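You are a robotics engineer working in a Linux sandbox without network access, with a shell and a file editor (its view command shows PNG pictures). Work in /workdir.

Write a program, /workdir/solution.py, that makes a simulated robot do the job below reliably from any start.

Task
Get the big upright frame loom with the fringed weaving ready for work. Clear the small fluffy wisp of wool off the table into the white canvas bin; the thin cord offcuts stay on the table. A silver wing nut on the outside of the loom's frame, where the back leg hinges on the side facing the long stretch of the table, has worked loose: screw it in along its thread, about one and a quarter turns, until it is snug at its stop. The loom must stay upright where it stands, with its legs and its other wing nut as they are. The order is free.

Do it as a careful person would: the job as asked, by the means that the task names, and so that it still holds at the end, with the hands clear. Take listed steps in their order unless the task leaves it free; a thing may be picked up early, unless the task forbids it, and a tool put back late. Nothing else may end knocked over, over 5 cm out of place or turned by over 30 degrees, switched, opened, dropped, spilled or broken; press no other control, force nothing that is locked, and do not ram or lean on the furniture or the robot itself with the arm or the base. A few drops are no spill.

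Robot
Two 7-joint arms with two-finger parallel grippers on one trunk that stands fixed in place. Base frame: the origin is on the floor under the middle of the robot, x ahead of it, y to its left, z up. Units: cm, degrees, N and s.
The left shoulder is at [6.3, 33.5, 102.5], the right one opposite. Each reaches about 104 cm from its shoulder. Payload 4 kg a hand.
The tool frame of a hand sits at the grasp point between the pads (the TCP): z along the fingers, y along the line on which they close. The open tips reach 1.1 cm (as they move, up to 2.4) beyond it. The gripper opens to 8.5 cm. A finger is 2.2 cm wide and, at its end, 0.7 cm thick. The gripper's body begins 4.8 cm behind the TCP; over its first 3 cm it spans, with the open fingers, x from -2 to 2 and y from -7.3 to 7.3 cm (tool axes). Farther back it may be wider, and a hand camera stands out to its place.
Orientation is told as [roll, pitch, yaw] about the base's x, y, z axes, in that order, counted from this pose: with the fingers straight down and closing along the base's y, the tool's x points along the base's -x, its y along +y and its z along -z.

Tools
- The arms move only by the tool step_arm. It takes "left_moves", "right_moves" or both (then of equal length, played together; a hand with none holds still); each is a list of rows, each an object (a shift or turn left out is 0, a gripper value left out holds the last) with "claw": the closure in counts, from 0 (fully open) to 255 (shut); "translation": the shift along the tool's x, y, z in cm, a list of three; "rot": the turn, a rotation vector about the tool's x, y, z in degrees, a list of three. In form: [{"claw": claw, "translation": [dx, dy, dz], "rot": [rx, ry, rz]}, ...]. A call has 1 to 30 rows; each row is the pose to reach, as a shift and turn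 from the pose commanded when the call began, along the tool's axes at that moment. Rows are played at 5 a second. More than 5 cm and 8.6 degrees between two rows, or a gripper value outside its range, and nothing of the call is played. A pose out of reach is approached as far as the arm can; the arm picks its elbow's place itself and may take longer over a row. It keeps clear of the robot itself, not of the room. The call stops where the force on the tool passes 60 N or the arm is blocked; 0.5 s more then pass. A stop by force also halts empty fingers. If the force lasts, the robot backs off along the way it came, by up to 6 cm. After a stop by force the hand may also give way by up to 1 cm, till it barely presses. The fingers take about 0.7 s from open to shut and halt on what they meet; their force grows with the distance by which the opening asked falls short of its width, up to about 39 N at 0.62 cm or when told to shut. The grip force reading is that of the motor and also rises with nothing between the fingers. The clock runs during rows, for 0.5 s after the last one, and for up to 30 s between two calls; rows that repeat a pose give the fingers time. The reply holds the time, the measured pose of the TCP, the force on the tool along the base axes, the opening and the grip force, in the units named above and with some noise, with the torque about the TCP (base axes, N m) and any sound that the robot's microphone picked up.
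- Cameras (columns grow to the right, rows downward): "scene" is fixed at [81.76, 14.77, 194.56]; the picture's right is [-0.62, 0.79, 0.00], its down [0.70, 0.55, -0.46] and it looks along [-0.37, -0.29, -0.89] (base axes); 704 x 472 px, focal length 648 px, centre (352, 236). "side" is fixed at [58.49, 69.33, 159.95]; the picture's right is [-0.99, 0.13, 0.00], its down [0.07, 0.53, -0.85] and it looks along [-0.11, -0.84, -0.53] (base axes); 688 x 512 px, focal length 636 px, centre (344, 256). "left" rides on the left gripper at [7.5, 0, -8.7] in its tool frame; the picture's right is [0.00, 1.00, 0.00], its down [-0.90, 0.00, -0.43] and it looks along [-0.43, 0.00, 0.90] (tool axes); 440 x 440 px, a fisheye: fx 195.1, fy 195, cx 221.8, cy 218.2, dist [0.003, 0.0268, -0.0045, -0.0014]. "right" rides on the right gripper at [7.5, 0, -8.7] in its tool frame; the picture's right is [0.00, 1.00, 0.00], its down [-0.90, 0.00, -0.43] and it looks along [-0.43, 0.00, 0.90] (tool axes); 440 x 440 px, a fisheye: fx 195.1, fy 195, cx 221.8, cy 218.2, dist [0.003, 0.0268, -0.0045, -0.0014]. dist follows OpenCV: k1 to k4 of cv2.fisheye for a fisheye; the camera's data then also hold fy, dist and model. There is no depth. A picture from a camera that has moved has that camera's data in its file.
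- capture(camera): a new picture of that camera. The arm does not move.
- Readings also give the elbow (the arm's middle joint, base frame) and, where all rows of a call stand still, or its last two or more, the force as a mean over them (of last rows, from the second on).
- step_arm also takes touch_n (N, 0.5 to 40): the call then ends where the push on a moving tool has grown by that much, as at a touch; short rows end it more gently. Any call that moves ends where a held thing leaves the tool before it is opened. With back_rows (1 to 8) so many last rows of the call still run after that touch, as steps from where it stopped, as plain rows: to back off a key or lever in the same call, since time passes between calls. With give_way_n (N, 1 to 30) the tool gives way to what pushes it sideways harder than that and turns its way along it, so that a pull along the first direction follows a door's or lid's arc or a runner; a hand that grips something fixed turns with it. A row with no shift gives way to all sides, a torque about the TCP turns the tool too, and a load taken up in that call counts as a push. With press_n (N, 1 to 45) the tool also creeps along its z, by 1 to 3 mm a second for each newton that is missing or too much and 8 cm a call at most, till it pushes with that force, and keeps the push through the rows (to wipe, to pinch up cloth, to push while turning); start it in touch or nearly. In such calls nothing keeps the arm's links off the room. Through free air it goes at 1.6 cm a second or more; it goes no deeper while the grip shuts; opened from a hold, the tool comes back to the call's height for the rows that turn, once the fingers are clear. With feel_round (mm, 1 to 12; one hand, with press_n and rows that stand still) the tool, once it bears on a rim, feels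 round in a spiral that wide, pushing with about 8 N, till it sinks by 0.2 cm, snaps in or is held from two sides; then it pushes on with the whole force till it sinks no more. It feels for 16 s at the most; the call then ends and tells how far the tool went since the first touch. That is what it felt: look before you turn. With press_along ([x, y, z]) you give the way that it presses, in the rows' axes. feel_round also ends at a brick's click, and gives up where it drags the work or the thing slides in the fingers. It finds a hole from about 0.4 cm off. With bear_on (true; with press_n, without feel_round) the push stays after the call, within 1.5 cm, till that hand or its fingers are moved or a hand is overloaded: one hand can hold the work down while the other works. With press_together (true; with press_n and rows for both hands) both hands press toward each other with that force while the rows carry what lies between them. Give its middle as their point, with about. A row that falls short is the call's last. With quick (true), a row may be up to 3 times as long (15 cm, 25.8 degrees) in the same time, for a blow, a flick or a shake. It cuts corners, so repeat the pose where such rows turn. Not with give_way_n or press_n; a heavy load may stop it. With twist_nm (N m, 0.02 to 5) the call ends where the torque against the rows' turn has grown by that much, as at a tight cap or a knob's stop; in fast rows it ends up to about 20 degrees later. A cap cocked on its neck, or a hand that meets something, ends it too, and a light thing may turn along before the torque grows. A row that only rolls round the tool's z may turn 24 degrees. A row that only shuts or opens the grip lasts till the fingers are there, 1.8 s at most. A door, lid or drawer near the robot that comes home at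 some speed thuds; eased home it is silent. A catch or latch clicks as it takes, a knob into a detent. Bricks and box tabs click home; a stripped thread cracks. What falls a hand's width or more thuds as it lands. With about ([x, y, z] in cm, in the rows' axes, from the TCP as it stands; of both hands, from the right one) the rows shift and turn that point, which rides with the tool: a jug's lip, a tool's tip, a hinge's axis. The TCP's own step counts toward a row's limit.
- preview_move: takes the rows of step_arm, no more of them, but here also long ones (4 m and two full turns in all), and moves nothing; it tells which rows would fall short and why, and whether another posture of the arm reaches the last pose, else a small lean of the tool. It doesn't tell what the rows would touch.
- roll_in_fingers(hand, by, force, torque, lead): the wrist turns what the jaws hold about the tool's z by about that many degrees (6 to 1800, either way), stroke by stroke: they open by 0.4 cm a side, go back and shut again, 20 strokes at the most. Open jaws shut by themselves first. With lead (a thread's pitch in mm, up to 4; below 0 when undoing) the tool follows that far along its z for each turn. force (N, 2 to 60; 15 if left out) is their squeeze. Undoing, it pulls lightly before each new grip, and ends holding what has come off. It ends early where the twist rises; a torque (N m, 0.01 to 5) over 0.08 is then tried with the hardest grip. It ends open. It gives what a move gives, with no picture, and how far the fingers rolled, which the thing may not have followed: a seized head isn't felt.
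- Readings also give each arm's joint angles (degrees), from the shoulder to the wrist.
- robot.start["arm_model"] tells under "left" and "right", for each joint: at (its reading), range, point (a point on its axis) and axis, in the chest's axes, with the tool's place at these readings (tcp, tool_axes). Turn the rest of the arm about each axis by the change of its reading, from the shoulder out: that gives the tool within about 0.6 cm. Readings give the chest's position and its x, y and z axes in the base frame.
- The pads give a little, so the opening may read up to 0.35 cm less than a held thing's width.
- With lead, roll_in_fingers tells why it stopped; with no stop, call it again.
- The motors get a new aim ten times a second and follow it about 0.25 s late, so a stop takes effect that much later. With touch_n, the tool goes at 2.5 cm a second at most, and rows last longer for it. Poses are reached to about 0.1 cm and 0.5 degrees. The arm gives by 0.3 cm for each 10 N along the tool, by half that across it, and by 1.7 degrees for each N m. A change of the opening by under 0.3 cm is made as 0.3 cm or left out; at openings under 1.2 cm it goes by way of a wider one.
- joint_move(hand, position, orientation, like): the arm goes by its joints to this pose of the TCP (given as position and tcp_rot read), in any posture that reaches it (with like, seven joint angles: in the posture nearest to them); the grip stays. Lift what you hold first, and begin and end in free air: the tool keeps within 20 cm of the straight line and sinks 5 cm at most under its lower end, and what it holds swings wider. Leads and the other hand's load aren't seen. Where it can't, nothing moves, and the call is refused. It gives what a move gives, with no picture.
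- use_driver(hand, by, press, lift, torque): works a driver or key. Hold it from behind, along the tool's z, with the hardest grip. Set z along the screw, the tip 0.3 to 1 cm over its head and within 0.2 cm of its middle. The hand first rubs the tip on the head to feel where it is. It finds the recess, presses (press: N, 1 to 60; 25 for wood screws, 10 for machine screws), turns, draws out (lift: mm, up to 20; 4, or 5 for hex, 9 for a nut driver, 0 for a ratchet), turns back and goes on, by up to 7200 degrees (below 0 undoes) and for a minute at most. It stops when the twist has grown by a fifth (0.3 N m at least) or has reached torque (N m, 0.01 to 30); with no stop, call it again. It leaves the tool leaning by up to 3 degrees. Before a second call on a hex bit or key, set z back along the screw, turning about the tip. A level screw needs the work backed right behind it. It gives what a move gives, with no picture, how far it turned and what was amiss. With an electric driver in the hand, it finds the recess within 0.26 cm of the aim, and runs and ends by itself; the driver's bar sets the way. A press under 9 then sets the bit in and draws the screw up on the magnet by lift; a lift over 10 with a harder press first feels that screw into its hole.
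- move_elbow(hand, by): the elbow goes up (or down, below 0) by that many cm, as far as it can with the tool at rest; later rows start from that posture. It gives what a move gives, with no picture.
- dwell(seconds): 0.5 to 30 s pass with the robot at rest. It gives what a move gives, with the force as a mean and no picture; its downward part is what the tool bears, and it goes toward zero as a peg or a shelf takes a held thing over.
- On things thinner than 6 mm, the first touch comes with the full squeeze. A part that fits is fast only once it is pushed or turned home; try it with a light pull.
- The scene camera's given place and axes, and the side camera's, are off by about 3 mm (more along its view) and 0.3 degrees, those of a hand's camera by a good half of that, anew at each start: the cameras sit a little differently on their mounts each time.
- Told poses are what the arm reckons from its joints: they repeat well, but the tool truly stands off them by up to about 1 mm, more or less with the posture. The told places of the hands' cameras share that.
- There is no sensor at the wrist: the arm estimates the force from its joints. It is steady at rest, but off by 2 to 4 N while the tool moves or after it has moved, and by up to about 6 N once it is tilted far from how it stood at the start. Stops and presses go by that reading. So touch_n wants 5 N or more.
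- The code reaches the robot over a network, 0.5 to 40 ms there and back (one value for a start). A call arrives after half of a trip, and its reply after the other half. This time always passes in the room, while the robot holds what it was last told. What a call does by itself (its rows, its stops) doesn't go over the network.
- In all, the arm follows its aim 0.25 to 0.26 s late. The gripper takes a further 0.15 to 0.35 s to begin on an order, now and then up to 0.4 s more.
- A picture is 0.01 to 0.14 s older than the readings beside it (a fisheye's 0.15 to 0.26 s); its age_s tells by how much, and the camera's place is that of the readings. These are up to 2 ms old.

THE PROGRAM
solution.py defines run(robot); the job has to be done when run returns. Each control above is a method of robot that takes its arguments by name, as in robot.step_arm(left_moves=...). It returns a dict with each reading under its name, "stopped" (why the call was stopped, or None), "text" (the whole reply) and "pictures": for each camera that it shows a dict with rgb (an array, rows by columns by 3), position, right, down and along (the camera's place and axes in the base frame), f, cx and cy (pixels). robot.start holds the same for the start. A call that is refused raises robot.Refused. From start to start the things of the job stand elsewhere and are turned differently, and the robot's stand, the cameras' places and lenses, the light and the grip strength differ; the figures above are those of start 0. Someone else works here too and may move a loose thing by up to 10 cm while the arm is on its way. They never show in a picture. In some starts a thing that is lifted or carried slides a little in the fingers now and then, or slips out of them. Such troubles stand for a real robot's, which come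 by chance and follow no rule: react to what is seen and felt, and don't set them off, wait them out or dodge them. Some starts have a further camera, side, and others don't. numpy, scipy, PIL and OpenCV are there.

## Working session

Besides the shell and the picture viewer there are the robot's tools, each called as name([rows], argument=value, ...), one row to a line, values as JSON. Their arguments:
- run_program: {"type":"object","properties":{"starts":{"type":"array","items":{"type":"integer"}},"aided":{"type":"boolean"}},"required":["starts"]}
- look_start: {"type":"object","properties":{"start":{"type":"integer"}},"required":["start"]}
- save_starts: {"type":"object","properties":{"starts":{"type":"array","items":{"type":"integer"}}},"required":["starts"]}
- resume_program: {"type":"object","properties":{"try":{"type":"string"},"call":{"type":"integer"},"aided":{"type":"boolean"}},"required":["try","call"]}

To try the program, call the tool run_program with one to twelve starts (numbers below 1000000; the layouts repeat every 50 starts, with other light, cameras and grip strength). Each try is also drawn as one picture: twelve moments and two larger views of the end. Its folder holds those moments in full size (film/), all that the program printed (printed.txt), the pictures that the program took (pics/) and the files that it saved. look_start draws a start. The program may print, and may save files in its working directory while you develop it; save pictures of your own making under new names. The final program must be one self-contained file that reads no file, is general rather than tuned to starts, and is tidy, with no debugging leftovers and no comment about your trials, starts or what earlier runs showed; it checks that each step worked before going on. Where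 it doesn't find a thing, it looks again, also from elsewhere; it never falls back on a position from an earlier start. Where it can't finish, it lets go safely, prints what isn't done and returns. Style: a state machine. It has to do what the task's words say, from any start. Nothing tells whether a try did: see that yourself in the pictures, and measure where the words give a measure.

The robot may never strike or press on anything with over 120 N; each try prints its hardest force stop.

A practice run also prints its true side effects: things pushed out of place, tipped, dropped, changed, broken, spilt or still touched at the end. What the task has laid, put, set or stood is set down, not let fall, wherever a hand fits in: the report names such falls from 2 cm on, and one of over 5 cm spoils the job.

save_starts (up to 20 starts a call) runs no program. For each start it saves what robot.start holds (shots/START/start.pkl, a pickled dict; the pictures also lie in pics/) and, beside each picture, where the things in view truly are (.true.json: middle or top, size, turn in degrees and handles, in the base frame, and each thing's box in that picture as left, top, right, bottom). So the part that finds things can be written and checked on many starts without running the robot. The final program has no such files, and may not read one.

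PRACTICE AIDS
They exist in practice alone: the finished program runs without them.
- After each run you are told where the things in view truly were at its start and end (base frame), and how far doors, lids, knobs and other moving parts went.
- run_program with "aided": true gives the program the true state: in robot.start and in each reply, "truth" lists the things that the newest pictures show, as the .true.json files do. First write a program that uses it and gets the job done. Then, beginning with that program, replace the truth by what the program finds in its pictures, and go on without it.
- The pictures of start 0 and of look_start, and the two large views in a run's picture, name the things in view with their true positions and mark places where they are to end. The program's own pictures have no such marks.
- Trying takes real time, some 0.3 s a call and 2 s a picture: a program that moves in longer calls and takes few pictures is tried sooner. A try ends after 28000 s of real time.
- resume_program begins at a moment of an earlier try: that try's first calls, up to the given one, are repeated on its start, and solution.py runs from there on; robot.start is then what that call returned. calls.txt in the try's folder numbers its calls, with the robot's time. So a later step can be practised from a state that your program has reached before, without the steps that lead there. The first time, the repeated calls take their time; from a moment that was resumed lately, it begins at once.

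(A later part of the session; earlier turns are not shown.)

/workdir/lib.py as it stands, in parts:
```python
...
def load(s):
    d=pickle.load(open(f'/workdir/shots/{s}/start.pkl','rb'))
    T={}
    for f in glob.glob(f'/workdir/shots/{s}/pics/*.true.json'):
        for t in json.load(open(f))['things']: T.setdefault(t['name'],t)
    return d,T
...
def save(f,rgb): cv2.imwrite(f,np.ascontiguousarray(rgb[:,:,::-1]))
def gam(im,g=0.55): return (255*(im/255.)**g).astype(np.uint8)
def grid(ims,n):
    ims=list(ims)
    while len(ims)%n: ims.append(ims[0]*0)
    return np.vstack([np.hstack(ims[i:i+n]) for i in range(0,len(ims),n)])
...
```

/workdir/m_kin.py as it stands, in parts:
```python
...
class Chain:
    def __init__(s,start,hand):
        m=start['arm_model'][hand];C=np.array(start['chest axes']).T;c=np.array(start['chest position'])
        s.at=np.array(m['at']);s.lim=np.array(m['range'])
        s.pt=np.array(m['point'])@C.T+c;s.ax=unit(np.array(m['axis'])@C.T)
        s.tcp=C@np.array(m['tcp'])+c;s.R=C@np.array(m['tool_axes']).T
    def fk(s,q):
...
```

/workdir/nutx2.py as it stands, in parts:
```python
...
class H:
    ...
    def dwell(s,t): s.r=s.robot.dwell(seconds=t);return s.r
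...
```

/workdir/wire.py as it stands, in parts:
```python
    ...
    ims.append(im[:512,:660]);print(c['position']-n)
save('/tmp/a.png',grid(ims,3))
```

```bash
cd /workdir; cat > src/a_geom.py <<'E'
"""Gets the frame loom ready: screws its loose wing nut home and clears the wisp of wool into the bin.

Lengths are in cm and angles in degrees, in the robot's base frame unless a name says otherwise.
"""
import warnings
from dataclasses import dataclass

import cv2
import numpy as np
from scipy import ndimage, optimize
from scipy.spatial.transform import Rotation

TABLE = 75.0
UP = np.array([0.0, 0.0, 1.0])
FINGERS_DOWN = np.diag([-1.0, 1.0, -1.0])


class Trouble(Exception):
    """A step did not work; the message says what is amiss."""


# ---------------------------------------------------------------- geometry

def unit(v):
    v = np.asarray(v, float)
    return v / (np.linalg.norm(v, axis=-1, keepdims=True) + 1e-12)


def heading(angle):
    """The level unit vector at this angle from the base's x."""
    a = np.radians(angle)
    return np.stack([np.cos(a), np.sin(a), np.zeros_like(a)], -1)


def axes(z, x):
    """The rotation with this z axis whose x axis is nearest to x."""
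    z = unit(z)
    x = unit(x - z * np.dot(x, z))
    return np.column_stack([x, np.cross(z, x), z])


def turned(rotvec):
    return Rotation.from_rotvec(rotvec, degrees=True).as_matrix()


def rotvec_of(matrix):
    return Rotation.from_matrix(matrix).as_rotvec(degrees=True)


def rpy_of(matrix):
    with warnings.catch_warnings():
        warnings.simplefilter("ignore")
        return Rotation.from_matrix(matrix @ FINGERS_DOWN.T).as_euler("xyz", degrees=True)


def matrix_of(rpy):
    return Rotation.from_euler("xyz", rpy, degrees=True).as_matrix() @ FINGERS_DOWN


def box(middle, half, turn=np.eye(3)):
    """The signed distance to a box, as a function of points. The other solids work alike."""
    def distance(points):
        d = np.abs((points - middle) @ turn) - half
        return np.linalg.norm(np.maximum(d, 0), axis=-1) + np.minimum(d.max(-1), 0)
    return distance


def rod(a, b, radius):
    span = b - a

    def distance(points):
        t = np.clip((points - a) @ span / (span @ span + 1e-9), 0, 1)
        return np.linalg.norm(points - a - t[..., None] * span, axis=-1) - radius
    return distance


def tub(middle, yaw, half, corner, top, taper=0.0):
    """An upright solid on the table with a rounded rectangle for its rim, narrower by taper at its foot."""
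    flat = turned(UP * yaw)[:2, :2]
    slant = np.cos(np.arctan2(taper, top - TABLE))

    def distance(points):
        above = points[..., 2] - top
        inset = taper * np.clip(-above / (top - TABLE), 0, 1)
        d = np.abs((points[..., :2] - middle[:2]) @ flat) - half + corner + inset[..., None]
        side = slant * (np.linalg.norm(np.maximum(d, 0), axis=-1) + np.minimum(d.max(-1), 0) - corner)
        return np.hypot(np.maximum(side, 0), np.maximum(above, 0)) + np.minimum(np.maximum(side, above), 0)
    return distance

E
cat > src/b_arm.py <<'E'

# ---------------------------------------------------------------- the arm's model

def tip_reach(opening):
    """How far the finger tips reach beyond the TCP."""
    return 1.1 + 0.93 * (np.sqrt(5.715 ** 2 - (opening / 2 - 0.49) ** 2) - 4.3)


def claw_for(opening):
    return int(np.interp(opening, [0, 0.6, 1.8, 3.5, 5.2, 6.9, 8.5], [255, 240, 200, 150, 100, 50, 0]))


def hand_balls(opening):
    """Balls (x, y, z, radius in the tool frame) that cover a hand with its cameras, for each opening."""
    half, tip = opening / 2, tip_reach(opening)
    joint_y = np.interp(half, [0, 2.1, 4.25], [5.55, 6.1, 6.2])
    joint_z = np.interp(half, [0, 2.1, 4.25], [-6.4, -7.4, -8.75])
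    balls = [(0, 0, z, 4.0) for z in (-10, -13, -16, -19, -22, -25)]
    balls += [(-3.2, 0, -10.3, 2.4), (5, 0, -11, 2.3), (5.3, 0, -15.5, 2.8)]
    for side in (-1, 1):
        for x in (-0.55, 0.55):
            balls += [(x, side * (half + out), tip - back, radius) for out, back, radius in
                      ((0.35, 0.6, 0.7), (0.5, 1.9, 0.8), (1.0, 3.5, 1.05), (2.3, 5.1, 1.1))]
        balls += [(0, side * (half + 2.4 + joint_y) / 2, (tip - 5.1 + joint_z) / 2, 1.4),
                  (0, side * joint_y, joint_z, 1.5), (0, side * (half / 2 + 1), tip / 2 - 5.9, 2.2),
                  (0, side * 3.6, -8.3, 2.1), (7.6, side * 0.6, -9.7, 2.6), (5.6, side * 2.4, -16, 2.6)]
    return np.stack([np.stack(np.broadcast_arrays(opening, *ball)[1:], -1) for ball in balls], -2)


class Chain:
    """The kinematics of one arm, worked out for many postures (rows of joint angles) at once."""

    def __init__(self, start, hand):
        model = start["arm_model"][hand]
        chest, origin = np.array(start["chest axes"]).T, np.array(start["chest position"])
        self.rest = np.array(model["at"])
        self.low, self.high = np.array(model["range"]).T + np.array([[6, 6, 6, 11, 6, 6, 6], [-6] * 7])
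        self.points = np.array(model["point"]) @ chest.T + origin
        self.axes = unit(np.array(model["axis"]) @ chest.T)
        self.tcp = chest @ model["tcp"] + origin
        self.tool = chest @ np.array(model["tool_axes"]).T

    def forward(self, q):
        """The TCP, the tool's axes, and a point on each joint's axis with that axis."""
        turn, shift = np.tile(np.eye(3), (len(q), 1, 1)), np.zeros((len(q), 3))
        points, joint_axes = np.empty((len(q), 7, 3)), np.empty((len(q), 7, 3))
        for i, (point, axis) in enumerate(zip(self.points, self.axes)):
            points[:, i], joint_axes[:, i] = turn @ point + shift, turn @ axis
            turn = turn @ turned((q[:, i, None] - self.rest[i]) * axis)
            shift = points[:, i] - turn @ point
        return turn @ self.tcp + shift, turn @ self.tool, points, joint_axes

    def nudge(self, q, jacobian, error):
        """The least change of the joints that makes up for an error."""
        gram = jacobian.transpose(0, 2, 1) @ jacobian + 4 * np.eye(error.shape[1])
        step = np.degrees(jacobian @ np.linalg.solve(gram, error[..., None]))[..., 0]
        step *= np.minimum(1, 22 / (np.abs(step).max(1, keepdims=True) + 1e-9))
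        return np.clip(q + step, self.low, self.high)

    def inverse(self, position, turn, q, rounds=40):
        """The postures that reach a pose from q on, and by how much each misses it."""
        for left in range(rounds, -1, -1):
            tcp, tool, points, joint_axes = self.forward(q)
            error = np.c_[position - tcp, 20 * np.radians(rotvec_of(turn @ tool.transpose(0, 2, 1)))]
            if left:
                jacobian = np.concatenate([np.cross(joint_axes, tcp[:, None] - points), 20 * joint_axes], -1)
                q = self.nudge(q, jacobian, error)
        return q, np.linalg.norm(error, axis=1)

    def body(self, q, opening):
        """The centres and radii of balls that cover the hand and the arm."""
        tcp, tool, points, joint_axes = self.forward(q)
        hand = hand_balls(np.broadcast_to(opening, len(q)))
        shoulder, elbow, wrist = (points[:, i, None] for i in (1, 3, 5))
        share = np.linspace(0.12, 0.88, 7)[:, None]
        both = np.array([[-1.0], [1.0]])
        centres = [tcp[:, None] + hand[..., :3] @ tool.transpose(0, 2, 1),
                   shoulder + (0.3 + 0.7 * share) * (elbow - shoulder), elbow + 1.5 * both * joint_axes[:, 3, None],
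                   elbow + share * (wrist - elbow), wrist + 1.2 * both * joint_axes[:, 5, None]]
        return np.concatenate(centres, 1), np.r_[hand[0, :, 3], [5.0] * 7, 5.3, 5.3, [4.4] * 9]


@dataclass
class Grasp:
    """A way to the wisp: postures from free air to the grip, and the opening to come in with."""
    way: np.ndarray
    opening: float
    room: float


class Planner:
    """Finds postures and ways for one arm that keep clear of the given solids."""

    def __init__(self, chain, solids):
        self.chain, self.solids = chain, solids
        self.dice = np.random.default_rng(0)

    def room(self, q, opening=8.5):
        """The least gap between the arm and anything else; only the fingers may come near the table."""
        centres, radii = self.chain.body(q, opening)
        gaps = np.where(radii > 1.3, centres[..., 2] - TABLE, np.inf)
        for solid in self.solids:
            gaps = np.minimum(gaps, solid(centres))
        return (gaps - radii).min(1)

    def room_between(self, a, b, opening=8.5, steps=16):
        """The least gap on each straight line of the joints from a to b."""
        a, b = np.broadcast_arrays(np.atleast_2d(a), np.atleast_2d(b))
        line = a + np.linspace(0, 1, steps + 1)[1:, None, None] * (b - a)
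        return self.room(line.reshape(-1, 7), opening).reshape(steps, -1).min(0)

    def route(self, a, b, opening=8.5):
        """Postures after a, ending with b, between which the joints can go straight."""
        wanted = min(6.0, self.room(np.array([a, b]), opening).min() - 1.0)
        if self.room_between(a, b, opening, 40)[0] >= wanted:
            return [b]
        for spread in (15, 30, 50):
            via = a + self.dice.uniform(0.2, 0.8, (150, 1)) * (b - a) + self.dice.normal(0, spread, (150, 7))
            via = np.clip(via, self.chain.low, self.chain.high)
            room = np.minimum(self.room_between(a, via, opening), self.room_between(via, b, opening))
            length = np.linalg.norm(via - a, axis=1) + np.linalg.norm(via - b, axis=1)
            if room.max() >= wanted:
                return [via[np.argmin(np.where(room >= wanted, length, np.inf))], b]
        raise Trouble("the arm finds no free way")

    def _set_on(self, q, spot, opening, aside, rounds):
        """Brings the pads' lower part over the spot, with the lowest finger edge just above the table."""
        tip = tip_reach(opening)
        for left in range(rounds, -1, -1):
            tcp, tool, points, joint_axes = self.chain.forward(q)
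            pinch = tcp + tool[..., 2] * (tip - 0.9)[:, None] + tool[..., 1] * aside[:, None]
            rise = np.abs(tool[:, 2])
            lowest = tcp[:, 2] + tool[:, 2, 2] * tip - rise[:, 0] * 1.1 - rise[:, 1] * (opening / 2 + 0.7)
            error = np.c_[spot - pinch[:, :2], TABLE + 0.25 - lowest]
            if left:
                q = self.chain.nudge(q, np.cross(joint_axes, pinch[:, None] - points), error)
        return q, np.linalg.norm(error, axis=1), tool

    def grips(self, middle, yaw, count=600, generations=36):
        """Breeds grips across the wisp. Each row: merit, opening, shift along and across the wisp, posture."""
        along = heading(yaw)[:2]
        reach = middle - self.chain.points[1]
        bearing = np.degrees(np.arctan2(reach[1], reach[0])) * self.chain.axes[0, 2]
        genes = self.dice.uniform(-1, 1, (3 * count, 10)) * [1.5, 2, 0.8, 20, 25, 120, 25, 150, 70, 160]
        genes += [6.8, 0, 0, bearing, 80, 0, 40, 0, 30, 0]
        pool = np.empty((0, 11))
        for generation in range(generations):
            opening, shift, aside = np.clip(genes[:, :3], [4.6, -2.4, -2], [8.4, 2.4, 2]).T
            q, miss, tool = self._set_on(genes[:, 3:], middle[:2] + shift[:, None] * along, opening, aside,
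                                         3 if generation else 12)
            room = self.room(q, opening)
            slope = np.arcsin(np.clip(np.abs(tool[:, 2, 1]), 0, 1))
            skew = np.degrees(np.arcsin(np.clip(np.abs(unit(tool[:, :2, 1]) @ along), 0, 1)))
            tilt = np.degrees(np.arccos(np.clip(-tool[:, 2, 2], -1, 1)))
            play = (opening / 2 - np.abs(aside)) * np.cos(slope) - WISP_HALF[1] - skew / 55
            merit = (np.minimum(room, 1.3) + 0.3 * np.clip(room - 1.3, 0, 2) - 5 * np.maximum(miss - 0.1, 0)
                     - 0.6 * (np.degrees(slope) / 20) ** 2 - 0.6 * (skew / 40) ** 4 - 0.2 * (skew / 35) ** 2
                     - 0.5 * (tilt / 60) ** 2 - 0.6 * (shift / 2) ** 2 - 1.5 * np.maximum(0.7 - play, 0)
                     - 0.05 * opening - 0.2 * np.abs(aside))
            pool = np.vstack([pool, np.c_[merit, opening, shift, aside, q]])
            pool = pool[np.argsort(-pool[:, 0])][:max(30, int(200 * 0.9 ** generation))]
            vigour = 0.93 ** generation * self.dice.uniform(0.1, 1, (count, 1))
            genes = pool[self.dice.integers(len(pool), size=count), 1:]
            genes += vigour * self.dice.normal(size=(count, 10)) * [1.6, 1.6, 1, 8, 8, 25, 15, 25, 18, 30]
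        return pool

    def grasp(self, middle, yaw, lookout, beam=40, children=12, stride=2.0):
        """Grows ways out from the best grips, in strides of the tool, till the joints can go straight to the lookout."""
        grips = self.grips(middle, yaw)
        ways, opening, cost = grips[:, None, 4:], grips[:, 1], -6 * grips[:, 0]
        goal = self.chain.forward(lookout[None])[0]
        motion = np.zeros((len(grips), 6))
        for step in range(40):
            ways, opening, cost, before = (np.repeat(x, children, 0) for x in (ways, opening, cost, motion))
            tcp, tool = self.chain.forward(ways[:, -1])[:2]
            motion = before + self.dice.normal(size=before.shape) * [0.4, 0.4, 0.4, 1.8, 1.8, 1.8]
            if step < 2:
                lift = motion[:, :3] + (UP - tool[..., 2]) * 0.4
                motion = np.c_[lift - tool[..., 1] * np.sum(lift * tool[..., 1], 1, keepdims=True), 0 * lift]
            motion = np.c_[unit(motion[:, :3]), np.clip(motion[:, 3:], -4, 4)]
            target = tcp + stride * motion[:, :3]
            q, miss = self.chain.inverse(target, turned(motion[:, 3:]) @ tool, ways[:, -1], 4)
            room = self.room(q, opening)
            floor = self.chain.forward(ways[:, 0])[0][:, 2] + min(1.4 * (step + 1), 2.8 + 0.3 * step)
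            cost = (cost + 2 * np.maximum(min(1.4 + 0.2 * step, 4.5) - room, 0) ** 2 + 20 * np.maximum(0.5 - room, 0)
                    + 30 * np.maximum(miss - 0.1, 0) + 10 * np.maximum(floor - target[:, 2], 0)
                    + 0.6 * np.sum((motion - before)[:, :3] ** 2, 1) + 0.004 * np.sum((q - ways[:, -1]) ** 2, 1))
            ahead = 0.4 * np.linalg.norm(target - goal, axis=1) - 1.2 * np.minimum(room, 6)
            keep = np.argsort(cost + ahead)[:beam]
            ways = np.concatenate([ways, q[:, None]], 1)[keep]
            opening, cost, motion = opening[keep], cost[keep], motion[keep]
            if step >= 5 and room[keep[0]] > 4.5 and self.room_between(ways[0, -1], lookout, opening[0])[0] > 4:
                return Grasp(ways[0, ::-1], opening[0], self.room(ways[0], opening[0]).min())
        raise Trouble("the arm finds no way to the wisp")

E
cat > t_plan.py <<'E'
import sys,time
from lib import load
exec(open('src/a_geom.py').read());WISP_HALF=np.array([3.8,1.9,1.15]);exec(open('src/b_arm.py').read())
np.set_printoptions(precision=0,suppress=True,linewidth=170)
U=np.array([np.sin(np.radians(24)),0,np.cos(np.radians(24))]);N=np.array([-U[2],0,U[0]]);A=np.array
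def room(nut):
    n=nut*[1,1,0]
    return dict(frame=box(nut+U*-11.5+[0,-23.2,0],[1.9,22.3,30],axes(U,N)),weave=box(nut+U*-20+[0,-23.2,0]+N*2,[3,19,21],axes(U,N)),
      leg=rod(nut+[0,-.6,0],n+[16.3,-.6,75.5],1.05),nut=rod(nut,nut+[0,1.2,0],1.5),
      bin=tub(n+[-4.3,32.1,0],0,A([10.9,13.1]),3,98),spool=tub(n+[-13.8,12,0],0,4.1,4.1,90),ball=rod(n+[27.1,10.4,80.7],n+[27.1,10.4,80.7],6),
      round=tub(n+[30.3,40.8,0],0,20,20,112),square=tub(n+[30.8,-38.8,0],0,A([17.5,23.5]),3,98.5,5.5),plate=box(A([5,0,87]),[11,42,3]))
def lookout(ch,pl,nut):
    R=axes([.5,-.05,-.85],UP);rng=np.random.default_rng(0)
    q,e=ch.inverse(nut*[1,1,0]+[8,15,110],R,A([[45,60,70,70,-60,70,-30.]])+rng.normal(0,8,(20,7)))
    return q[np.argmin(e+np.abs(q[:,2]-70)/1000)]
if __name__=='__main__':
  for s in map(int,sys.argv[1:]):
    d,T=load(s);nut=np.array(T['left wing nut']['pivot']);w=T['wisp of wool'];c=np.array(w['centre']);S=room(nut)
    ch=Chain(d,'right');pl=Planner(ch,list(S.values()));lo=lookout(ch,pl,nut);t=time.time()
    try:
        g=pl.grasp(c,w['yaw'],lo);print('%2d'%s,'%.1fs n%d w%.1f'%(time.time()-t,len(g.way),g.opening),' '.join('%.1f'%x for x in pl.room(g.way[::-1],g.opening)[:14]),g.way[0],ch.forward(g.way[:1])[0][0]-nut*[1,1,0],flush=True)
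    except Trouble as e: print(s,e)
  print(lo,pl.room(lo[None]))
E
export OMP_NUM_THREADS=1 OPENBLAS_NUM_THREADS=1; time ((python3 t_plan.py $(seq 0 19) >/tmp/o1 &  python3 t_plan.py $(seq 20 39) >/tmp/o2; wait); cat /tmp/o1 /tmp/o2)
```

```text
 0 1.4s n7 w6.3 3.1 3.3 3.3 3.6 4.3 5.1 5.9 [ 35.  80.  92.  38. -59.  76. -76.] [26. -1. 89.]
 1 1.3s n8 w6.4 1.4 1.4 1.3 1.6 2.7 3.4 4.0 5.0 [ 39.  80. 100.  37. -58.  94.  97.] [23. -5. 90.]
 2 1.3s n7 w5.8 1.4 1.4 1.4 2.4 2.9 3.9 4.8 [ 43.  78.  93.  40. -58.  87.  -6.] [19.  1. 89.]
 3 1.3s n7 w5.5 1.5 1.8 2.0 2.5 3.8 4.5 5.5 [  38.   84.  127.   34. -101.  111.   64.] [15.  7. 89.]
 4 1.3s n7 w6.4 2.1 2.6 2.8 3.3 3.6 4.2 5.6 [ 39.  85.  98.  26. -53.  68. -70.] [26. -1. 90.]
 5 1.5s n13 w6.4 -2.6 -1.5 -1.0 0.4 1.9 1.8 2.2 2.8 3.3 3.4 4.0 4.4 5.6 [ 42.  68.  81.  47. -70.  66.  26.] [27.  9. 95.]
 6 1.3s n7 w5.9 2.7 3.1 3.6 4.1 4.2 5.0 5.2 [ 34.  77. 104.  23. -91.  99. -77.] [14. 11. 89.]
 7 1.3s n7 w6.0 1.3 1.4 1.4 1.7 2.6 3.3 4.6 [ 36.  81. 102.  26. -68.  90. -81.] [23.  1. 89.]
 8 1.4s n7 w6.1 1.4 1.5 1.7 1.8 2.5 3.5 4.6 [ 35.  86. 113.  31. -78.  81. 131.] [23. -1. 89.]
9 the arm finds no way to the wisp
10 1.9s n24 w6.1 1.4 1.7 2.2 2.3 3.2 3.7 4.6 5.1 5.9 6.5 6.9 7.1 7.3 7.1 [ 61.  50.  87.  52. 118. -89. 168.] [  7.  16. 112.]
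11 1.4s n9 w5.9 1.2 1.3 1.0 1.5 2.1 2.4 3.2 3.9 4.7 [ 32.  80. 103.  32. -55. 100. -49.] [17. -8. 93.]
12 1.3s n7 w6.0 0.1 0.2 -0.0 0.9 1.7 3.2 4.5 [ 44.  83.  99.  27. -57.  94.  -6.] [18.  1. 88.]
13 1.8s n20 w5.9 3.3 3.6 3.9 4.2 4.8 5.0 5.5 6.2 6.2 6.7 6.2 7.1 7.2 6.9 [ 60.  42.  64.  45. 145. -93. 130.] [  7.  16. 113.]
14 the arm finds no way to the wisp
15 1.4s n7 w6.5 1.3 1.5 1.2 1.9 2.8 4.1 5.5 [ 42.  81.  99.  43. -61.  93.  11.] [21. -3. 89.]
16 1.4s n7 w6.4 2.6 3.2 3.4 3.7 4.0 4.6 5.6 [ 38.  81.  94.  30. -54.  79. -94.] [26. -2. 89.]
17 the arm finds no way to the wisp
18 the arm finds no way to the wisp
19 1.4s n9 w6.4 -0.1 -0.2 -0.1 0.3 0.9 1.9 2.9 3.7 4.7 [ 43.  86. 107.  27. -55.  79. -21.] [22. -1. 91.]
[ 58.  51.  71.  45. -39.  77. -20.] [6.]
20 1.5s n9 w5.3 2.5 2.7 2.7 2.6 3.1 3.5 4.2 4.9 5.8 [ 35.  67.  58.  22. -43.  89.  61.] [14.  9. 93.]
21 1.5s n12 w6.6 -1.4 -0.6 0.0 1.1 1.7 2.5 3.1 3.1 3.4 3.7 4.6 5.4 [ 39.  71.  90.  51. -82.  69.  17.] [28.  8. 95.]
22 1.3s n8 w6.4 1.3 1.2 1.3 1.9 2.5 3.0 3.3 4.6 [  48.   81.  103.   43.  -69.   77. -124.] [24.  2. 91.]
23 the arm finds no way to the wisp
24 the arm finds no way to the wisp
25 the arm finds no way to the wisp
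26 1.5s n12 w8.3 1.3 1.3 1.2 1.5 1.8 1.8 2.6 2.8 3.7 4.0 4.6 5.1 [ 37.  70.  82.  35. -36.  91. -64.] [18. -7. 97.]
27 1.9s n25 w6.7 1.3 1.8 1.8 2.1 2.5 3.1 3.9 4.8 5.4 5.9 6.0 6.4 6.8 6.6 [  61.   51.   91.   46.  113. -103. -157.] [  6.  18. 112.]
28 1.3s n7 w6.2 1.4 1.6 1.4 2.3 3.1 3.6 4.6 [ 43.  79.  92.  32. -58.  90.   4.] [19.  1. 89.]
29 the arm finds no way to the wisp
30 2.0s n25 w6.6 1.3 1.4 1.2 1.9 2.6 3.5 4.4 5.2 5.8 6.2 6.0 6.1 6.0 6.1 [  74.   56.  101.   61.  117.  -88. -154.] [  3.  18. 110.]
31 1.3s n7 w8.1 1.3 1.8 1.5 2.1 2.5 3.1 4.8 [ 28.  82.  97.  21. -57.  85. -53.] [22. -4. 88.]
32 1.3s n7 w6.5 0.4 0.6 0.2 0.9 1.9 3.3 4.6 [ 42.  83. 101.  26. -65.  83.  33.] [19.  4. 88.]
33 2.1s n28 w6.8 1.3 1.6 2.2 2.6 3.2 3.9 4.6 5.1 5.5 6.0 6.7 6.6 6.7 6.7 [ 66.  63. 113.  47. 122. -87. 146.] [  6.  16. 116.]
34 1.3s n7 w6.3 1.4 1.4 1.3 1.7 2.5 3.7 4.9 [ 29.  83.  98.  24. -61.  77. -69.] [25. -2. 88.]
35 1.3s n7 w5.7 3.0 3.0 3.3 3.4 3.9 4.0 4.6 [ 49.  55.  45.  63. -26.  54. -62.] [14. 10. 89.]
36 2.6s n40 w5.7 2.4 2.5 2.2 2.9 3.3 4.5 5.1 5.8 6.6 6.9 7.6 8.9 9.4 8.8 [  68.   58.  113.   57.  127. -102.  153.] [  6.  14. 114.]
37 1.4s n7 w5.9 2.3 2.6 2.7 3.1 3.7 4.6 5.7 [ 49.  83. 100.  48. -62.  77. -51.] [26. -2. 89.]
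38 1.4s n7 w5.9 3.3 3.3 3.2 3.4 3.6 4.3 5.6 [ 41.  81.  96.  41. -53.  90. -57.] [22. -6. 89.]
39 1.4s n8 w5.6 3.0 3.2 3.3 3.5 3.8 4.0 4.3 5.3 [ 31.  64.  16.  27.  -3.  77. -92.] [15. 11. 91.]
[ 58.  51.  71.  45. -39.  77. -20.] [6.]
real	0m36.188s
user	1m8.525s
sys	0m0.492s
```

```bash
cd /workdir; python3 - <<'E'
s=open('src/b_arm.py').read()
s=s.replace("[1.5, 2, 0.8, 20, 25, 120, 25, 150, 70, 160]","[1.5, 2, 0.8, 20, 25, 120, 25, 120, 40, 160]").replace("[6.8, 0, 0, bearing, 80, 0, 40, 0, 30, 0]","[6.8, 0, 0, bearing, 80, 0, 40, 0, 65, 0]")
s=s.replace("- 0.05 * opening - 0.2 * np.abs(aside))","- 0.05 * opening - 0.2 * np.abs(aside) - 0.1 * np.maximum(10 - q[:, 5], 0))")
open('src/b_arm.py','w').write(s)
E
cat > src/c_hand.py <<'E'

# ---------------------------------------------------------------- driving a hand

class Hand:
    """One arm of the robot; keeps its last readings and the pose it was told to take."""

    def __init__(self, robot, name):
        self.robot, self.name = robot, name
        self.chain = Chain(robot.start, name)
        self.reply = robot.start
        self.aim, self.aim_turn = self.position, self.turn

    def read(self, what):
        return np.array(self.reply[f"{self.name}_{what}"], float)

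    @property
    def position(self):
        return self.read("position")

    @property
    def turn(self):
        return matrix_of(self.read("tcp_rot"))

    @property
    def joints(self):
        return self.read("joint angles")

    @property
    def opening(self):
        return float(self.read("width"))

    def _arrive(self, reply, position, turn):
        """Notes a move's reply and tells whether the move got to its end."""
        self.reply = reply
        arrived = not reply["stopped"] and np.linalg.norm(self.position - position) < 1.5
        self.aim, self.aim_turn = (position, turn) if arrived else (self.position, self.turn)
        return arrived

    def follow(self, poses, claw=None, stride=2.0, swing=8.0, **guards):
        """Takes the tool through the poses on straight lines; False if it was stopped."""
        path, (position, turn) = [], (self.aim, self.aim_turn)
        for next_position, next_turn in poses:
            shift, rotvec = next_position - position, rotvec_of(next_turn @ turn.T)
            rows = int(np.ceil(max(np.linalg.norm(shift) / stride - 0.1, np.linalg.norm(rotvec) / swing, 1)))
            path += [(position + shift * k / rows, turned(rotvec * k / rows) @ turn) for k in range(1, rows + 1)]
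            position, turn = next_position, next_turn
        for first in range(0, len(path), 20):
            part = path[first:first + 20]
            moves = [{"translation": ((p - self.aim) @ self.aim_turn).tolist(),
                      "rot": rotvec_of(self.aim_turn.T @ t).tolist(),
                      **({} if claw is None else {"claw": claw})} for p, t in part]
            if not self._arrive(self.robot.step_arm(**{f"{self.name}_moves": moves}, **guards), *part[-1]):
                return False
        return True

    def move(self, position=None, turn=None, **how):
        return self.follow([(self.aim if position is None else position,
                             self.aim_turn if turn is None else turn)], **how)

    def swing_to(self, q):
        """Goes straight by the joints, in pieces short enough to leave the arm no other way."""
        start = self.joints
        pieces = int(np.ceil(np.abs((q - start)[:6]).max() / 40 + 1e-6))
        for k in range(1, pieces + 1):
            posture = start + (q - start) * k / pieces
            position, turn = (x[0] for x in self.chain.forward(posture[None])[:2])
            try:
                reply = self.robot.joint_move(hand=self.name, position=position.tolist(),
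                                              orientation=rpy_of(turn).tolist(), like=posture.tolist())
            except self.robot.Refused as refusal:
                raise Trouble(f"the {self.name} arm cannot go there ({refusal})") from None
            if not self._arrive(reply, position, turn):
                raise Trouble(f"the {self.name} arm was stopped on its way")

    def set_claw(self, counts):
        self.move(claw=counts)

    def wait(self, seconds=0.5):
        self.reply = self.robot.dwell(seconds=seconds)

    def look(self):
        self.wait()
        return Camera(self.robot.capture(camera=self.name)["pictures"][self.name])

E
cat > /tmp/e.py <<'E'
WISP_HALF=np.array([3.8,1.9,1.15])
Camera=dict
LOG=open('log.txt','w');np.set_printoptions(precision=1,suppress=True,linewidth=200)
def log(*a): print(*a,file=LOG,flush=True)
def thing(r,name):
    t=[t for t in r['truth'] if t['name']==name];return t[0] if t else None
U=np.array([np.sin(np.radians(24)),0,np.cos(np.radians(24))]);N=np.array([-U[2],0,U[0]]);A=np.array
def room(nut):
    n=nut*[1,1,0]
    return dict(frame=box(nut+U*-11.5+[0,-23.2,0],[1.9,22.3,30],axes(U,N)),weave=box(nut+U*-20+[0,-23.2,0]+N*2,[3,19,21],axes(U,N)),
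      leg=rod(nut+[0,-.6,0],n+[16.3,-.6,75.5],1.05),nut=rod(nut,nut+[0,1.2,0],1.5),
      bin=tub(n+[-4.3,32.1,0],0,A([10.9,13.1]),3,98),spool=tub(n+[-13.8,12,0],0,4.1,4.1,90),ball=rod(n+[27.1,10.4,80.7],n+[27.1,10.4,80.7],6),
      round=tub(n+[30.3,40.8,0],0,20,20,112),square=tub(n+[30.8,-38.8,0],0,A([17.5,23.5]),3,98.5,5.5),plate=box(A([5,0,87]),[11,42,3]))
def run(robot):
    r=robot.start;nut=A(thing(r,'left wing nut')['pivot']);n=nut*[1,1,0];S=room(nut);w=thing(r,'wisp of wool')
    L,H=Hand(robot,'left'),Hand(robot,'right')
    def st(tag):
        c=robot.capture(camera='right');w=thing(c,'wisp of wool');b=thing(c,'ball of cotton rope')
        log(tag,H.reply['time'],H.reply['stopped'],H.position-n,'F',H.read('wrist_force'),'w',H.opening,'q',H.joints,w and (A(w['centre'])-n,w['yaw'],w['tilt']),b and (A(b['centre'])-n,b['yaw'],b['tilt']))
    q=L.joints;q[0]-=75;L.swing_to(q)
    pl=Planner(H.chain,list(S.values()))
    q,e=H.chain.inverse(n+[8,15,110],axes([.5,-.05,-.85],UP),A([[58,51,71,45,-39,77,-20.]]));lo=q[0]
    for q in pl.route(H.joints,lo): H.swing_to(q)
    H.wait();st('lookout');log(lo);robot.capture(camera='scene')
    g=pl.grasp(A(w['centre']),w['yaw'],lo);log('room',g.room,g.opening)
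    P,T=H.chain.forward(g.way)[:2];poses=list(zip(P,T))
    H.set_claw(claw_for(g.opening));H.swing_to(g.way[0]);H.wait();st('entry');log(g.way[0])
    H.follow(poses[1:-3]);H.wait();st('near')
    H.follow(poses[-3:],stride=1,touch_n=12);H.wait();st('down');log(g.way[-1],P[-1]-n,'slope',np.degrees(np.arcsin(T[-1][2,1])))
    ext=tip_reach(1.7)-tip_reach(g.opening)
    H.move(H.aim-H.aim_turn[:,2]*ext,claw=claw_for(4));H.set_claw(255);H.wait();st('shut')
    H.follow(poses[::-1][1:]);H.wait();st('out')
    if H.opening<.5: return
    best=None
    R=axes(-UP,[0,1,0]);top=n+[-4.3,32.3,106]
    q,e=H.chain.inverse(top,R,lo[None]);log('bin',q,e,pl.room(q))
    H.swing_to(np.r_[lo[:6],(H.joints[6]+q[0,6])/2]);H.swing_to(q[0]);H.wait();st('over')
    H.move(n+[-4.3,32.3,95]);H.move(n+[-4.3,32.3,88],stride=.4,touch_n=6);H.wait();st('touch')
    H.move(H.aim+UP*.3);H.set_claw(claw_for(4.8));H.wait();st('open');H.move(top);H.wait(2);st('up')
E
cat src/a_geom.py src/b_arm.py src/c_hand.py /tmp/e.py > solution.py
```

```text
(no output)
```

run_program(starts=[0,22], aided=true)

```text
start 0: the program ran to its end; ended at 57 s after 40 calls; force stops 0; side effects: none; picture: runs/014_start0/film.png
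truly, at the start (base frame, cm): wisp of wool middle [82.5, -30.6, 76.1], turned 70.0 degrees; left wing nut middle [56.4, -23.8, 112.8], turned to 450.0 degrees (shut 0.0, open 450.0); chunky yarn ball middle [52.2, 0.2, 91.8], turned -90.0 degrees; frame loom middle [51.8, -47.5, 102.8], turned -90.0 degrees; canvas storage bin middle [52.1, 7.8, 86.5], turned -90.0 degrees; coil of white roving middle [51.6, 4.8, 82.5], turned -90.0 degrees; left loom leg middle [64.0, -24.9, 95.0], turned to 48.0 degrees (shut 0.0, open 80.0); cotton warp spool middle [42.6, -12.3, 82.5], turned -90.0 degrees; cotton fringe cord middle [37.2, -33.1, 80.8]; cotton fringe cord middle [37.0, -31.3, 80.3]; cotton fringe cord middle [37.3, -34.0, 81.0]; cotton fringe cord middle [36.8, -29.3, 79.8]
truly, at the end (base frame, cm): wisp of wool middle [52.1, 7.4, 91.6], turned -91.0 degrees; left wing nut middle [56.4, -23.8, 112.8], turned to 450.0 degrees (shut 0.0, open 450.0); chunky yarn ball middle [52.2, 0.2, 91.8], turned -90.0 degrees; canvas storage bin middle [52.1, 7.8, 86.5], turned -90.0 degrees; coil of white roving middle [51.6, 4.8, 82.5], turned -90.0 degrees; bundle of black silk middle [79.6, 12.9, 96.4], turned -110.0 degrees; cotton warp spool middle [42.6, -12.3, 82.5], turned -90.0 degrees; bamboo cane middle [43.0, -6.7, 75.6], turned -90.0 degrees; cord offcut middle [59.1, -10.2, 75.4]; cord offcut middle [66.8, -4.8, 75.1]; left loom leg middle [64.0, -24.9, 95.0], turned to 48.0 degrees (shut 0.0, open 80.0); small olive skein middle [86.3, 18.3, 95.8], turned -65.0 degrees; bundle of olive silk middle [88.4, 7.0, 97.6], turned -70.0 degrees; cord offcut middle [61.8, -11.5, 75.3]; cord offcut middle [57.1, -15.5, 75.4]; cord offcut middle [64.1, -13.6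, 75.5]
truly, parts that move: left wing nut turns from 0 (shut) to 450 (open) degrees: 450 at the start, 450 to 450 on the way, 450 at the end; left loom leg turns from 0 (shut) to 80 (open) degrees: 48 at the start, 48 to 48 on the way, 48 at the end

start 22: the program ran to its end; ended at 37 s after 25 calls; force stops 0; side effects: none; picture: runs/014_start22/film.png
truly, at the start (base frame, cm): wisp of wool middle [84.9, -16.8, 76.1], turned -158.0 degrees; left wing nut middle [56.4, -13.8, 112.8], turned to 450.0 degrees (shut 0.0, open 450.0); frame loom middle [51.8, -37.5, 102.8], turned -90.0 degrees; chunky yarn ball middle [52.2, 10.2, 91.8], turned -90.0 degrees; left loom leg middle [64.0, -14.9, 95.0], turned to 48.0 degrees (shut 0.0, open 80.0); cotton warp spool middle [42.6, -2.3, 82.5], turned -90.0 degrees; cotton fringe cord middle [37.2, -23.1, 80.8]; cotton fringe cord middle [37.3, -24.0, 81.0]; cotton fringe cord middle [37.0, -21.3, 80.3]; cotton fringe cord middle [36.8, -19.3, 79.8]; canvas storage bin middle [52.1, 17.8, 86.5], turned -90.0 degrees; coil of white roving middle [51.6, 14.8, 82.5], turned -90.0 degrees; cotton fringe cord middle [37.1, -26.1, 80.9]
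truly, at the end (base frame, cm): wisp of wool middle [86.7, -18.8, 76.1], turned -139.0 degrees; left wing nut middle [56.4, -13.8, 112.8], turned to 450.0 degrees (shut 0.0, open 450.0); ball of cotton rope middle [83.5, -3.9, 80.7], turned -90.0 degrees; left loom leg middle [64.0, -14.9, 95.0], turned to 48.0 degrees (shut 0.0, open 80.0); cord offcut middle [64.1, -3.6, 75.5]; cord offcut middle [61.8, -1.5, 75.3]; cord offcut middle [66.8, 5.2, 75.1]; cord offcut middle [57.1, -5.5, 75.4]; cord offcut middle [59.1, -0.2, 75.4]; cord offcut middle [53.8, -6.7, 75.4]; yarn ball middle [83.0, -42.5, 79.5], turned 10.0 degrees; bundle of olive silk middle [88.4, 17.0, 97.6], turned -70.0 degrees; chunky yarn ball middle [52.2, 10.2, 91.8], turned -90.0 degrees; bundle of black silk middle [79.7, 22.9, 96.4], turned -110.0 degrees; yarn ball middle [92.5, -47.0, 79.5], turned 110.0 degrees; cotton warp spool middle [42.6, -2.3, 82.5], turned -90.0 degrees
truly, parts that move: left wing nut turns from 0 (shut) to 450 (open) degrees: 450 at the start, 450 to 450 on the way, 450 at the end; left loom leg turns from 0 (shut) to 80 (open) degrees: 48 at the start, 48 to 48 on the way, 48 at the end
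```

```bash
cd /workdir; cat runs/014_start0/log.txt runs/014_start22/log.txt | sed 's/array//g'; cat > mon.py <<'E'
import sys,glob;sys.path.insert(0,'/workdir')
from lib import *
def mon(fs,n=5,k=1,crop=None,g=.6):
    ims=[]
    for f in fs:
        im=gam(cv2.imread(f)[:,:,::-1],g)
        if crop: im=im[crop[0]:crop[1],crop[2]:crop[3]]
        im=cv2.resize(im,None,fx=k,fy=k,interpolation=cv2.INTER_CUBIC);cv2.putText(im,f.split('/')[-3][-8:]+' '+f.split('/')[-1][:3],(2,12),0,.4,(255,255,0));ims.append(im)
    save('/tmp/a.png',grid(ims,n))
E
python3 -c "
from mon import *
mon(sorted(glob.glob('runs/014_start0/pics/*right.png'))[1:]+sorted(glob.glob('runs/014_start22/pics/*right.png'))[2:],5,1,(70,370,70,370))"
```

```text
lookout 14.6 None [  8.   14.9 110. ] F [-2.3  1.5 -1.3] w 8.53 q [ 67.   38.5  72.9  72.4 -32.6  63.2  -7.4] (([26.1, -6.3, 76.1]), 70.0, 0) (([27.1, 10.4, 80.7]), -90.0, 0)
[ 67.5  39.5  75.3  72.4 -35.   64.1  -6.2]
room 3.0680827926738266 6.292591003169602
entry 23.4 None [26.4 -0.4 87.8] F [-1.5  0.8 -0.4] w 6.32 q [ 35.7  78.1  87.   40.6 -57.8  72.7 -83.4] (([26.1, -6.3, 76.1]), 70.0, 0) (([27.1, 10.4, 80.7]), -90.0, 0)
[ 35.8  79.5  91.6  40.3 -62.2  74.6 -82.9]
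near 25.7 None [24.9 -4.2 83.5] F [-1.2 -0.9 -0.4] w 6.32 q [ 30.9  81.2  85.4  34.8 -55.   78.1 -83.8] (([26.1, -6.3, 76.1]), 70.0, 0) (([27.1, 10.4, 80.7]), -90.0, 0)
down 29.6 None [25.8 -6.3 78.1] F [-2.3  1.7 -1. ] w 6.32 q [ 27.2  84.8  83.7  33.6 -58.9  75.  -85.3] (([26.1, -6.3, 76.1]), 70.0, 0) (([27.1, 10.4, 80.7]), -90.0, 0)
[ 27.3  85.9  88.3  33.4 -63.4  76.7 -84.7] [25.8 -6.3 78.1] slope -12.536466130945238
shut 33.4 None [25.5 -6.  78.9] F [-2.3 -1.2  2.3] w 1.85 q [ 27.4  84.2  83.8  33.3 -58.2  76.1 -85.6] (([26.1, -6.6, 76.2]), 91.0, 8) (([27.1, 10.4, 80.7]), -90.0, 0)
out 36.1 None [26.4 -0.5 87.8] F [-2.   0.8 -1.9] w 1.79 q [ 35.6  78.1  87.   40.  -57.2  73.  -83.9] (([27.4, -1. , 85.3]), 96.0, 16) (([27.1, 10.4, 80.7]), -90.0, 0)
bin [[ 52.5  48.8  41.1  33.5 -30.7 103.7  59.5]] [0.] [6.8]
over 45.7 None [ -4.3  32.3 106. ] F [-1.4  2.6 -0.8] w 1.79 q [ 51.7  48.3  37.8  33.7 -28.  103.   58.4] (([ -4.3,  31.8, 103.3]), -92.0, 26) None
touch 49.6 None [-4.3 32.2 94.5] F [-1.1  1.  -1.8] w 1.79 q [ 56.3  49.5  37.4  54.7 -27.8  83.1  63.4] (([-4.3, 31.8, 91.8]), -92.0, 26) None
open 52.4 None [-4.3 32.2 94.9] F [-0.9 -0.3 -2. ] w 4.84 q [ 56.3  49.4  37.4  54.3 -27.7  83.6  63.2] (([-4.3, 31.7, 91.6]), -91.0, 22) None
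up 56.7 None [ -4.3  32.3 106.1] F [-0.5 -0.3  1.3] w 4.84 q [ 51.2  48.2  35.7  33.4 -26.5 102.8  57.8] (([-4.3, 31.7, 91.6]), -91.0, 22) None
lookout 16.4 None [  8.  15. 110.] F [-0.9  0.6  0.5] w 8.51 q [ 68.   46.8  74.3  57.7 -36.4  72.2 -18. ] (([28.5, -2.5, 76.1]), -158.0, 0) (([27.1, 10.4, 80.7]), -90.0, 0)
[ 68.   46.7  74.   57.7 -36.1  72.2 -18.2]
room 1.3355834570767144 6.178316074234986
entry 23.9 None [21.7  0.9 88.7] F [-0.3  0.3  0.4] w 6.12 q [ 47.   76.2  84.3  43.6 -51.8  73.9  42.9] (([28.5, -2.5, 76.1]), -158.0, 0) (([27.1, 10.4, 80.7]), -90.0, 0)
[ 47.3  77.9  89.3  43.4 -56.6  76.   44. ]
near 26.1 None [24.4 -1.5 84. ] F [-0.9 -0.1  0.4] w 6.12 q [ 45.6  77.8  80.6  52.  -59.   62.1  35.8] (([28.5, -2.5, 76.1]), -158.0, 0) (([27.1, 10.4, 80.7]), -90.0, 0)
down 30.3 None [26.9 -2.7 78.8] F [-1.4  0.4  0.3] w 6.12 q [ 40.5  82.2  78.7  46.8 -62.6  59.7  33.6] (([28.5, -2.5, 76.1]), -158.0, 0) (([27.1, 10.4, 80.7]), -90.0, 0)
[ 40.9  84.1  84.2  46.5 -67.9  62.3  34.2] [27.  -2.7 78.8] slope 26.75670302311129
shut 34.2 None [26.8 -2.6 79.3] F [ 0.5 -0.6  0. ] w 0.0 q [ 40.9  81.6  78.7  47.3 -62.3  60.   33.8] (([30.3, -4.5, 76.1]), -139.0, 0) (([27.1, 10.4, 80.7]), -90.0, 0)
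out 37.1 None [21.7  0.9 88.7] F [0.2 0.1 0.9] w 0.0 q [ 47.1  75.9  83.8  44.  -51.3  73.6  43. ] (([30.3, -4.5, 76.1]), -139.0, 0) (([27.1, 10.4, 80.7]), -90.0, 0)
```

View /tmp/a.png

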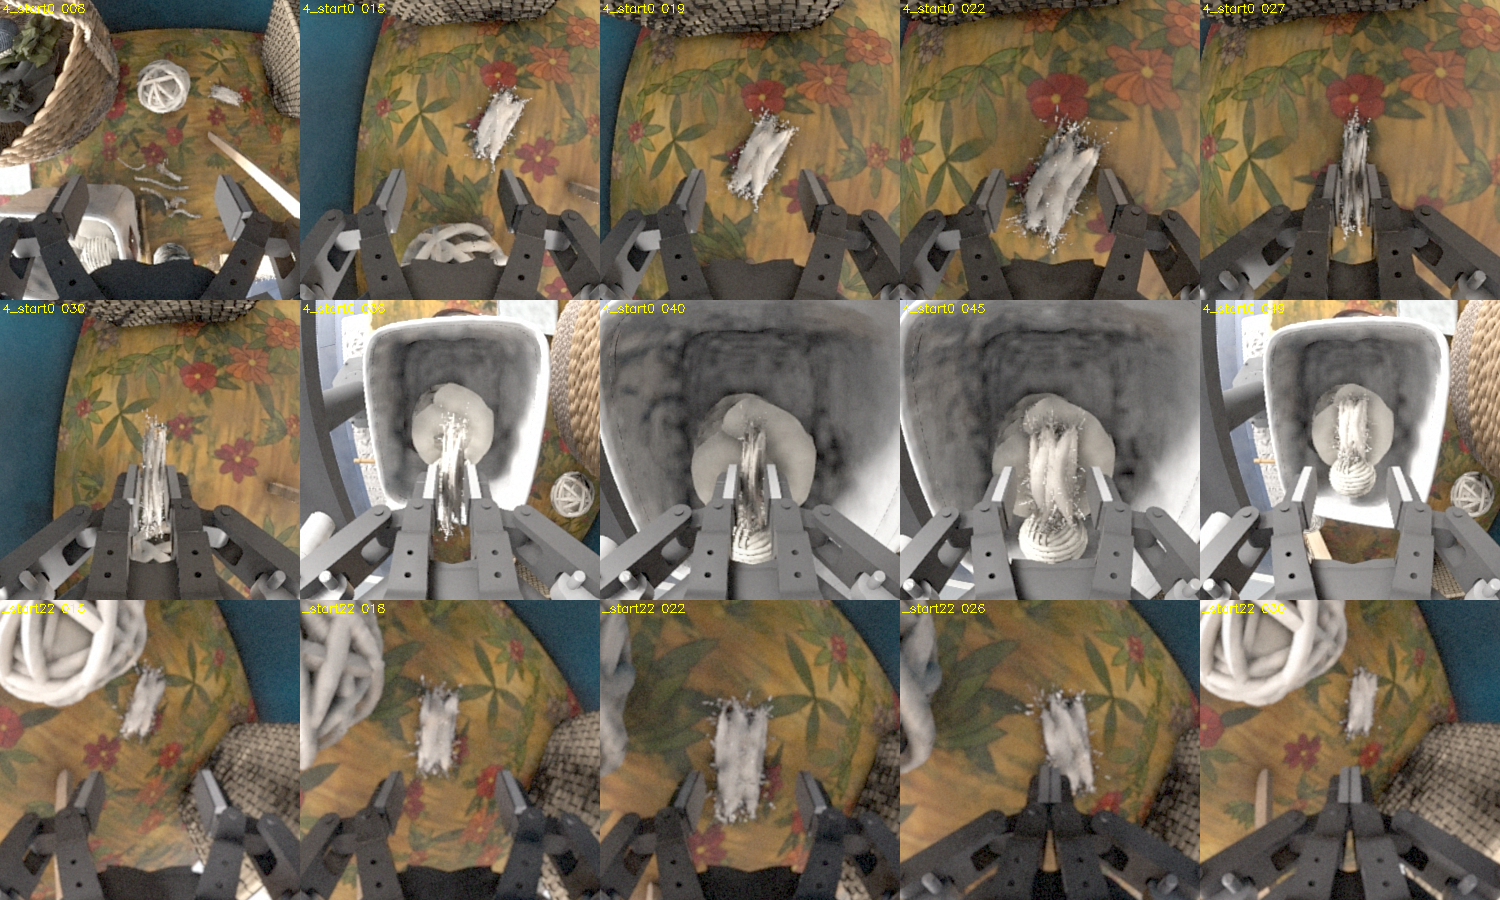

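```bash
cd /workdir; python3 - <<'E'
s=open('/tmp/e.py').read()
open('aid.py','w').write(s[:s.index('def run(robot)')])
E
cat > /tmp/e.py <<'E'
def pose_for(c,yaw,R,w,shift,gap=.1):
    t=tip_reach(w);p=c+heading(yaw)*shift-R[:,2]*(t-.9)
    p[2]=TABLE+gap-(R[2,2]*t-abs(R[2,0])*1.1-abs(R[2,1])*(w/2+.7));return p
def run(robot):
    r=robot.start;nut=A(thing(r,'left wing nut')['pivot']);n=nut*[1,1,0];w=thing(r,'wisp of wool')
    H=Hand(robot,'left')
    def W():
        H.wait();w=thing(robot.capture(camera='left'),'wisp of wool');return A(w['centre']),w['yaw'],w['tilt']
    c=A(w['centre']);R=axes(-UP,-heading(w['yaw']))
    H.move(A([58,3,112]),R,claw=60);H.move(A([62,0,98]));H.move(c+UP*8);H.move(pose_for(c,w['yaw'],R,2,0));H.set_claw(255)
    home=n+[-8,66,76.1]
    H.move(A([62,0,98]));H.move(A([56,6,110]));H.move(home+UP*34,axes(-UP,heading(90)));H.move(home+UP*1.7,stride=3);H.set_claw(60);H.move(home+UP*8)
    tests=[(t,sl,sk,sh) for t in(0,35) for sl in(0,15,22,30) for sk,sh in((0,0),(35,0),(-35,0),(0,1.5))]+[(t,0,sk,sh) for t in(0,35,55) for sk,sh in((50,0),(65,0),(88,0),(0,2.3),(0,-2.3),(35,1.5),(35,-1.5))]
    for t,sl,sk,sh in tests:
        c,yaw,_=W();yaw=yaw%180
        if abs(yaw-90)>15 or np.linalg.norm(c-home)>4:
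            R=axes(-UP,heading(yaw));H.move(c+UP*7,R,claw=40);H.move(pose_for(c,yaw,R,2,0));H.set_claw(255);H.move(c+UP*5)
            H.move(home+UP*5,axes(-UP,heading(90)));H.move(home+UP*1.7);H.set_claw(60);H.move(home+UP*8);c,yaw,_=W();yaw=yaw%180
        R=axes(-UP,heading(yaw+sk))@turned([0,t,0])
        R=turned(heading(yaw+sk)*sl)@R
        w0=min(8.5,6.4+abs(sk)/35)
        p=pose_for(c,yaw,R,w0,sh);H.move(p+UP*5,R,claw=claw_for(w0));H.move(p,stride=1.5)
        for w in np.linspace(w0,3.4,4)[1:]: H.move(pose_for(c,yaw,R,w,sh),claw=claw_for(w))
        H.move(pose_for(c,yaw,R,2.6,sh),claw=255);H.set_claw(255);F=H.read('wrist_force')
        H.move(H.aim+UP*4);c2,y2,t2=W();ok=c2[2]>78
        log('t',t,'sl',sl,'sk',sk,'sh',sh,'OK ' if ok else 'no ','w',H.opening,'intool',(c2-H.position)@H.turn if ok else c2-c,'Fz',F[2])
        if ok: H.move(H.aim-UP*3.6)
        H.set_claw(50);H.move(H.aim+UP*6,claw=50)
E
cat src/a_geom.py src/b_arm.py src/c_hand.py aid.py /tmp/e.py > solution.py
```

```text
(no output)
```

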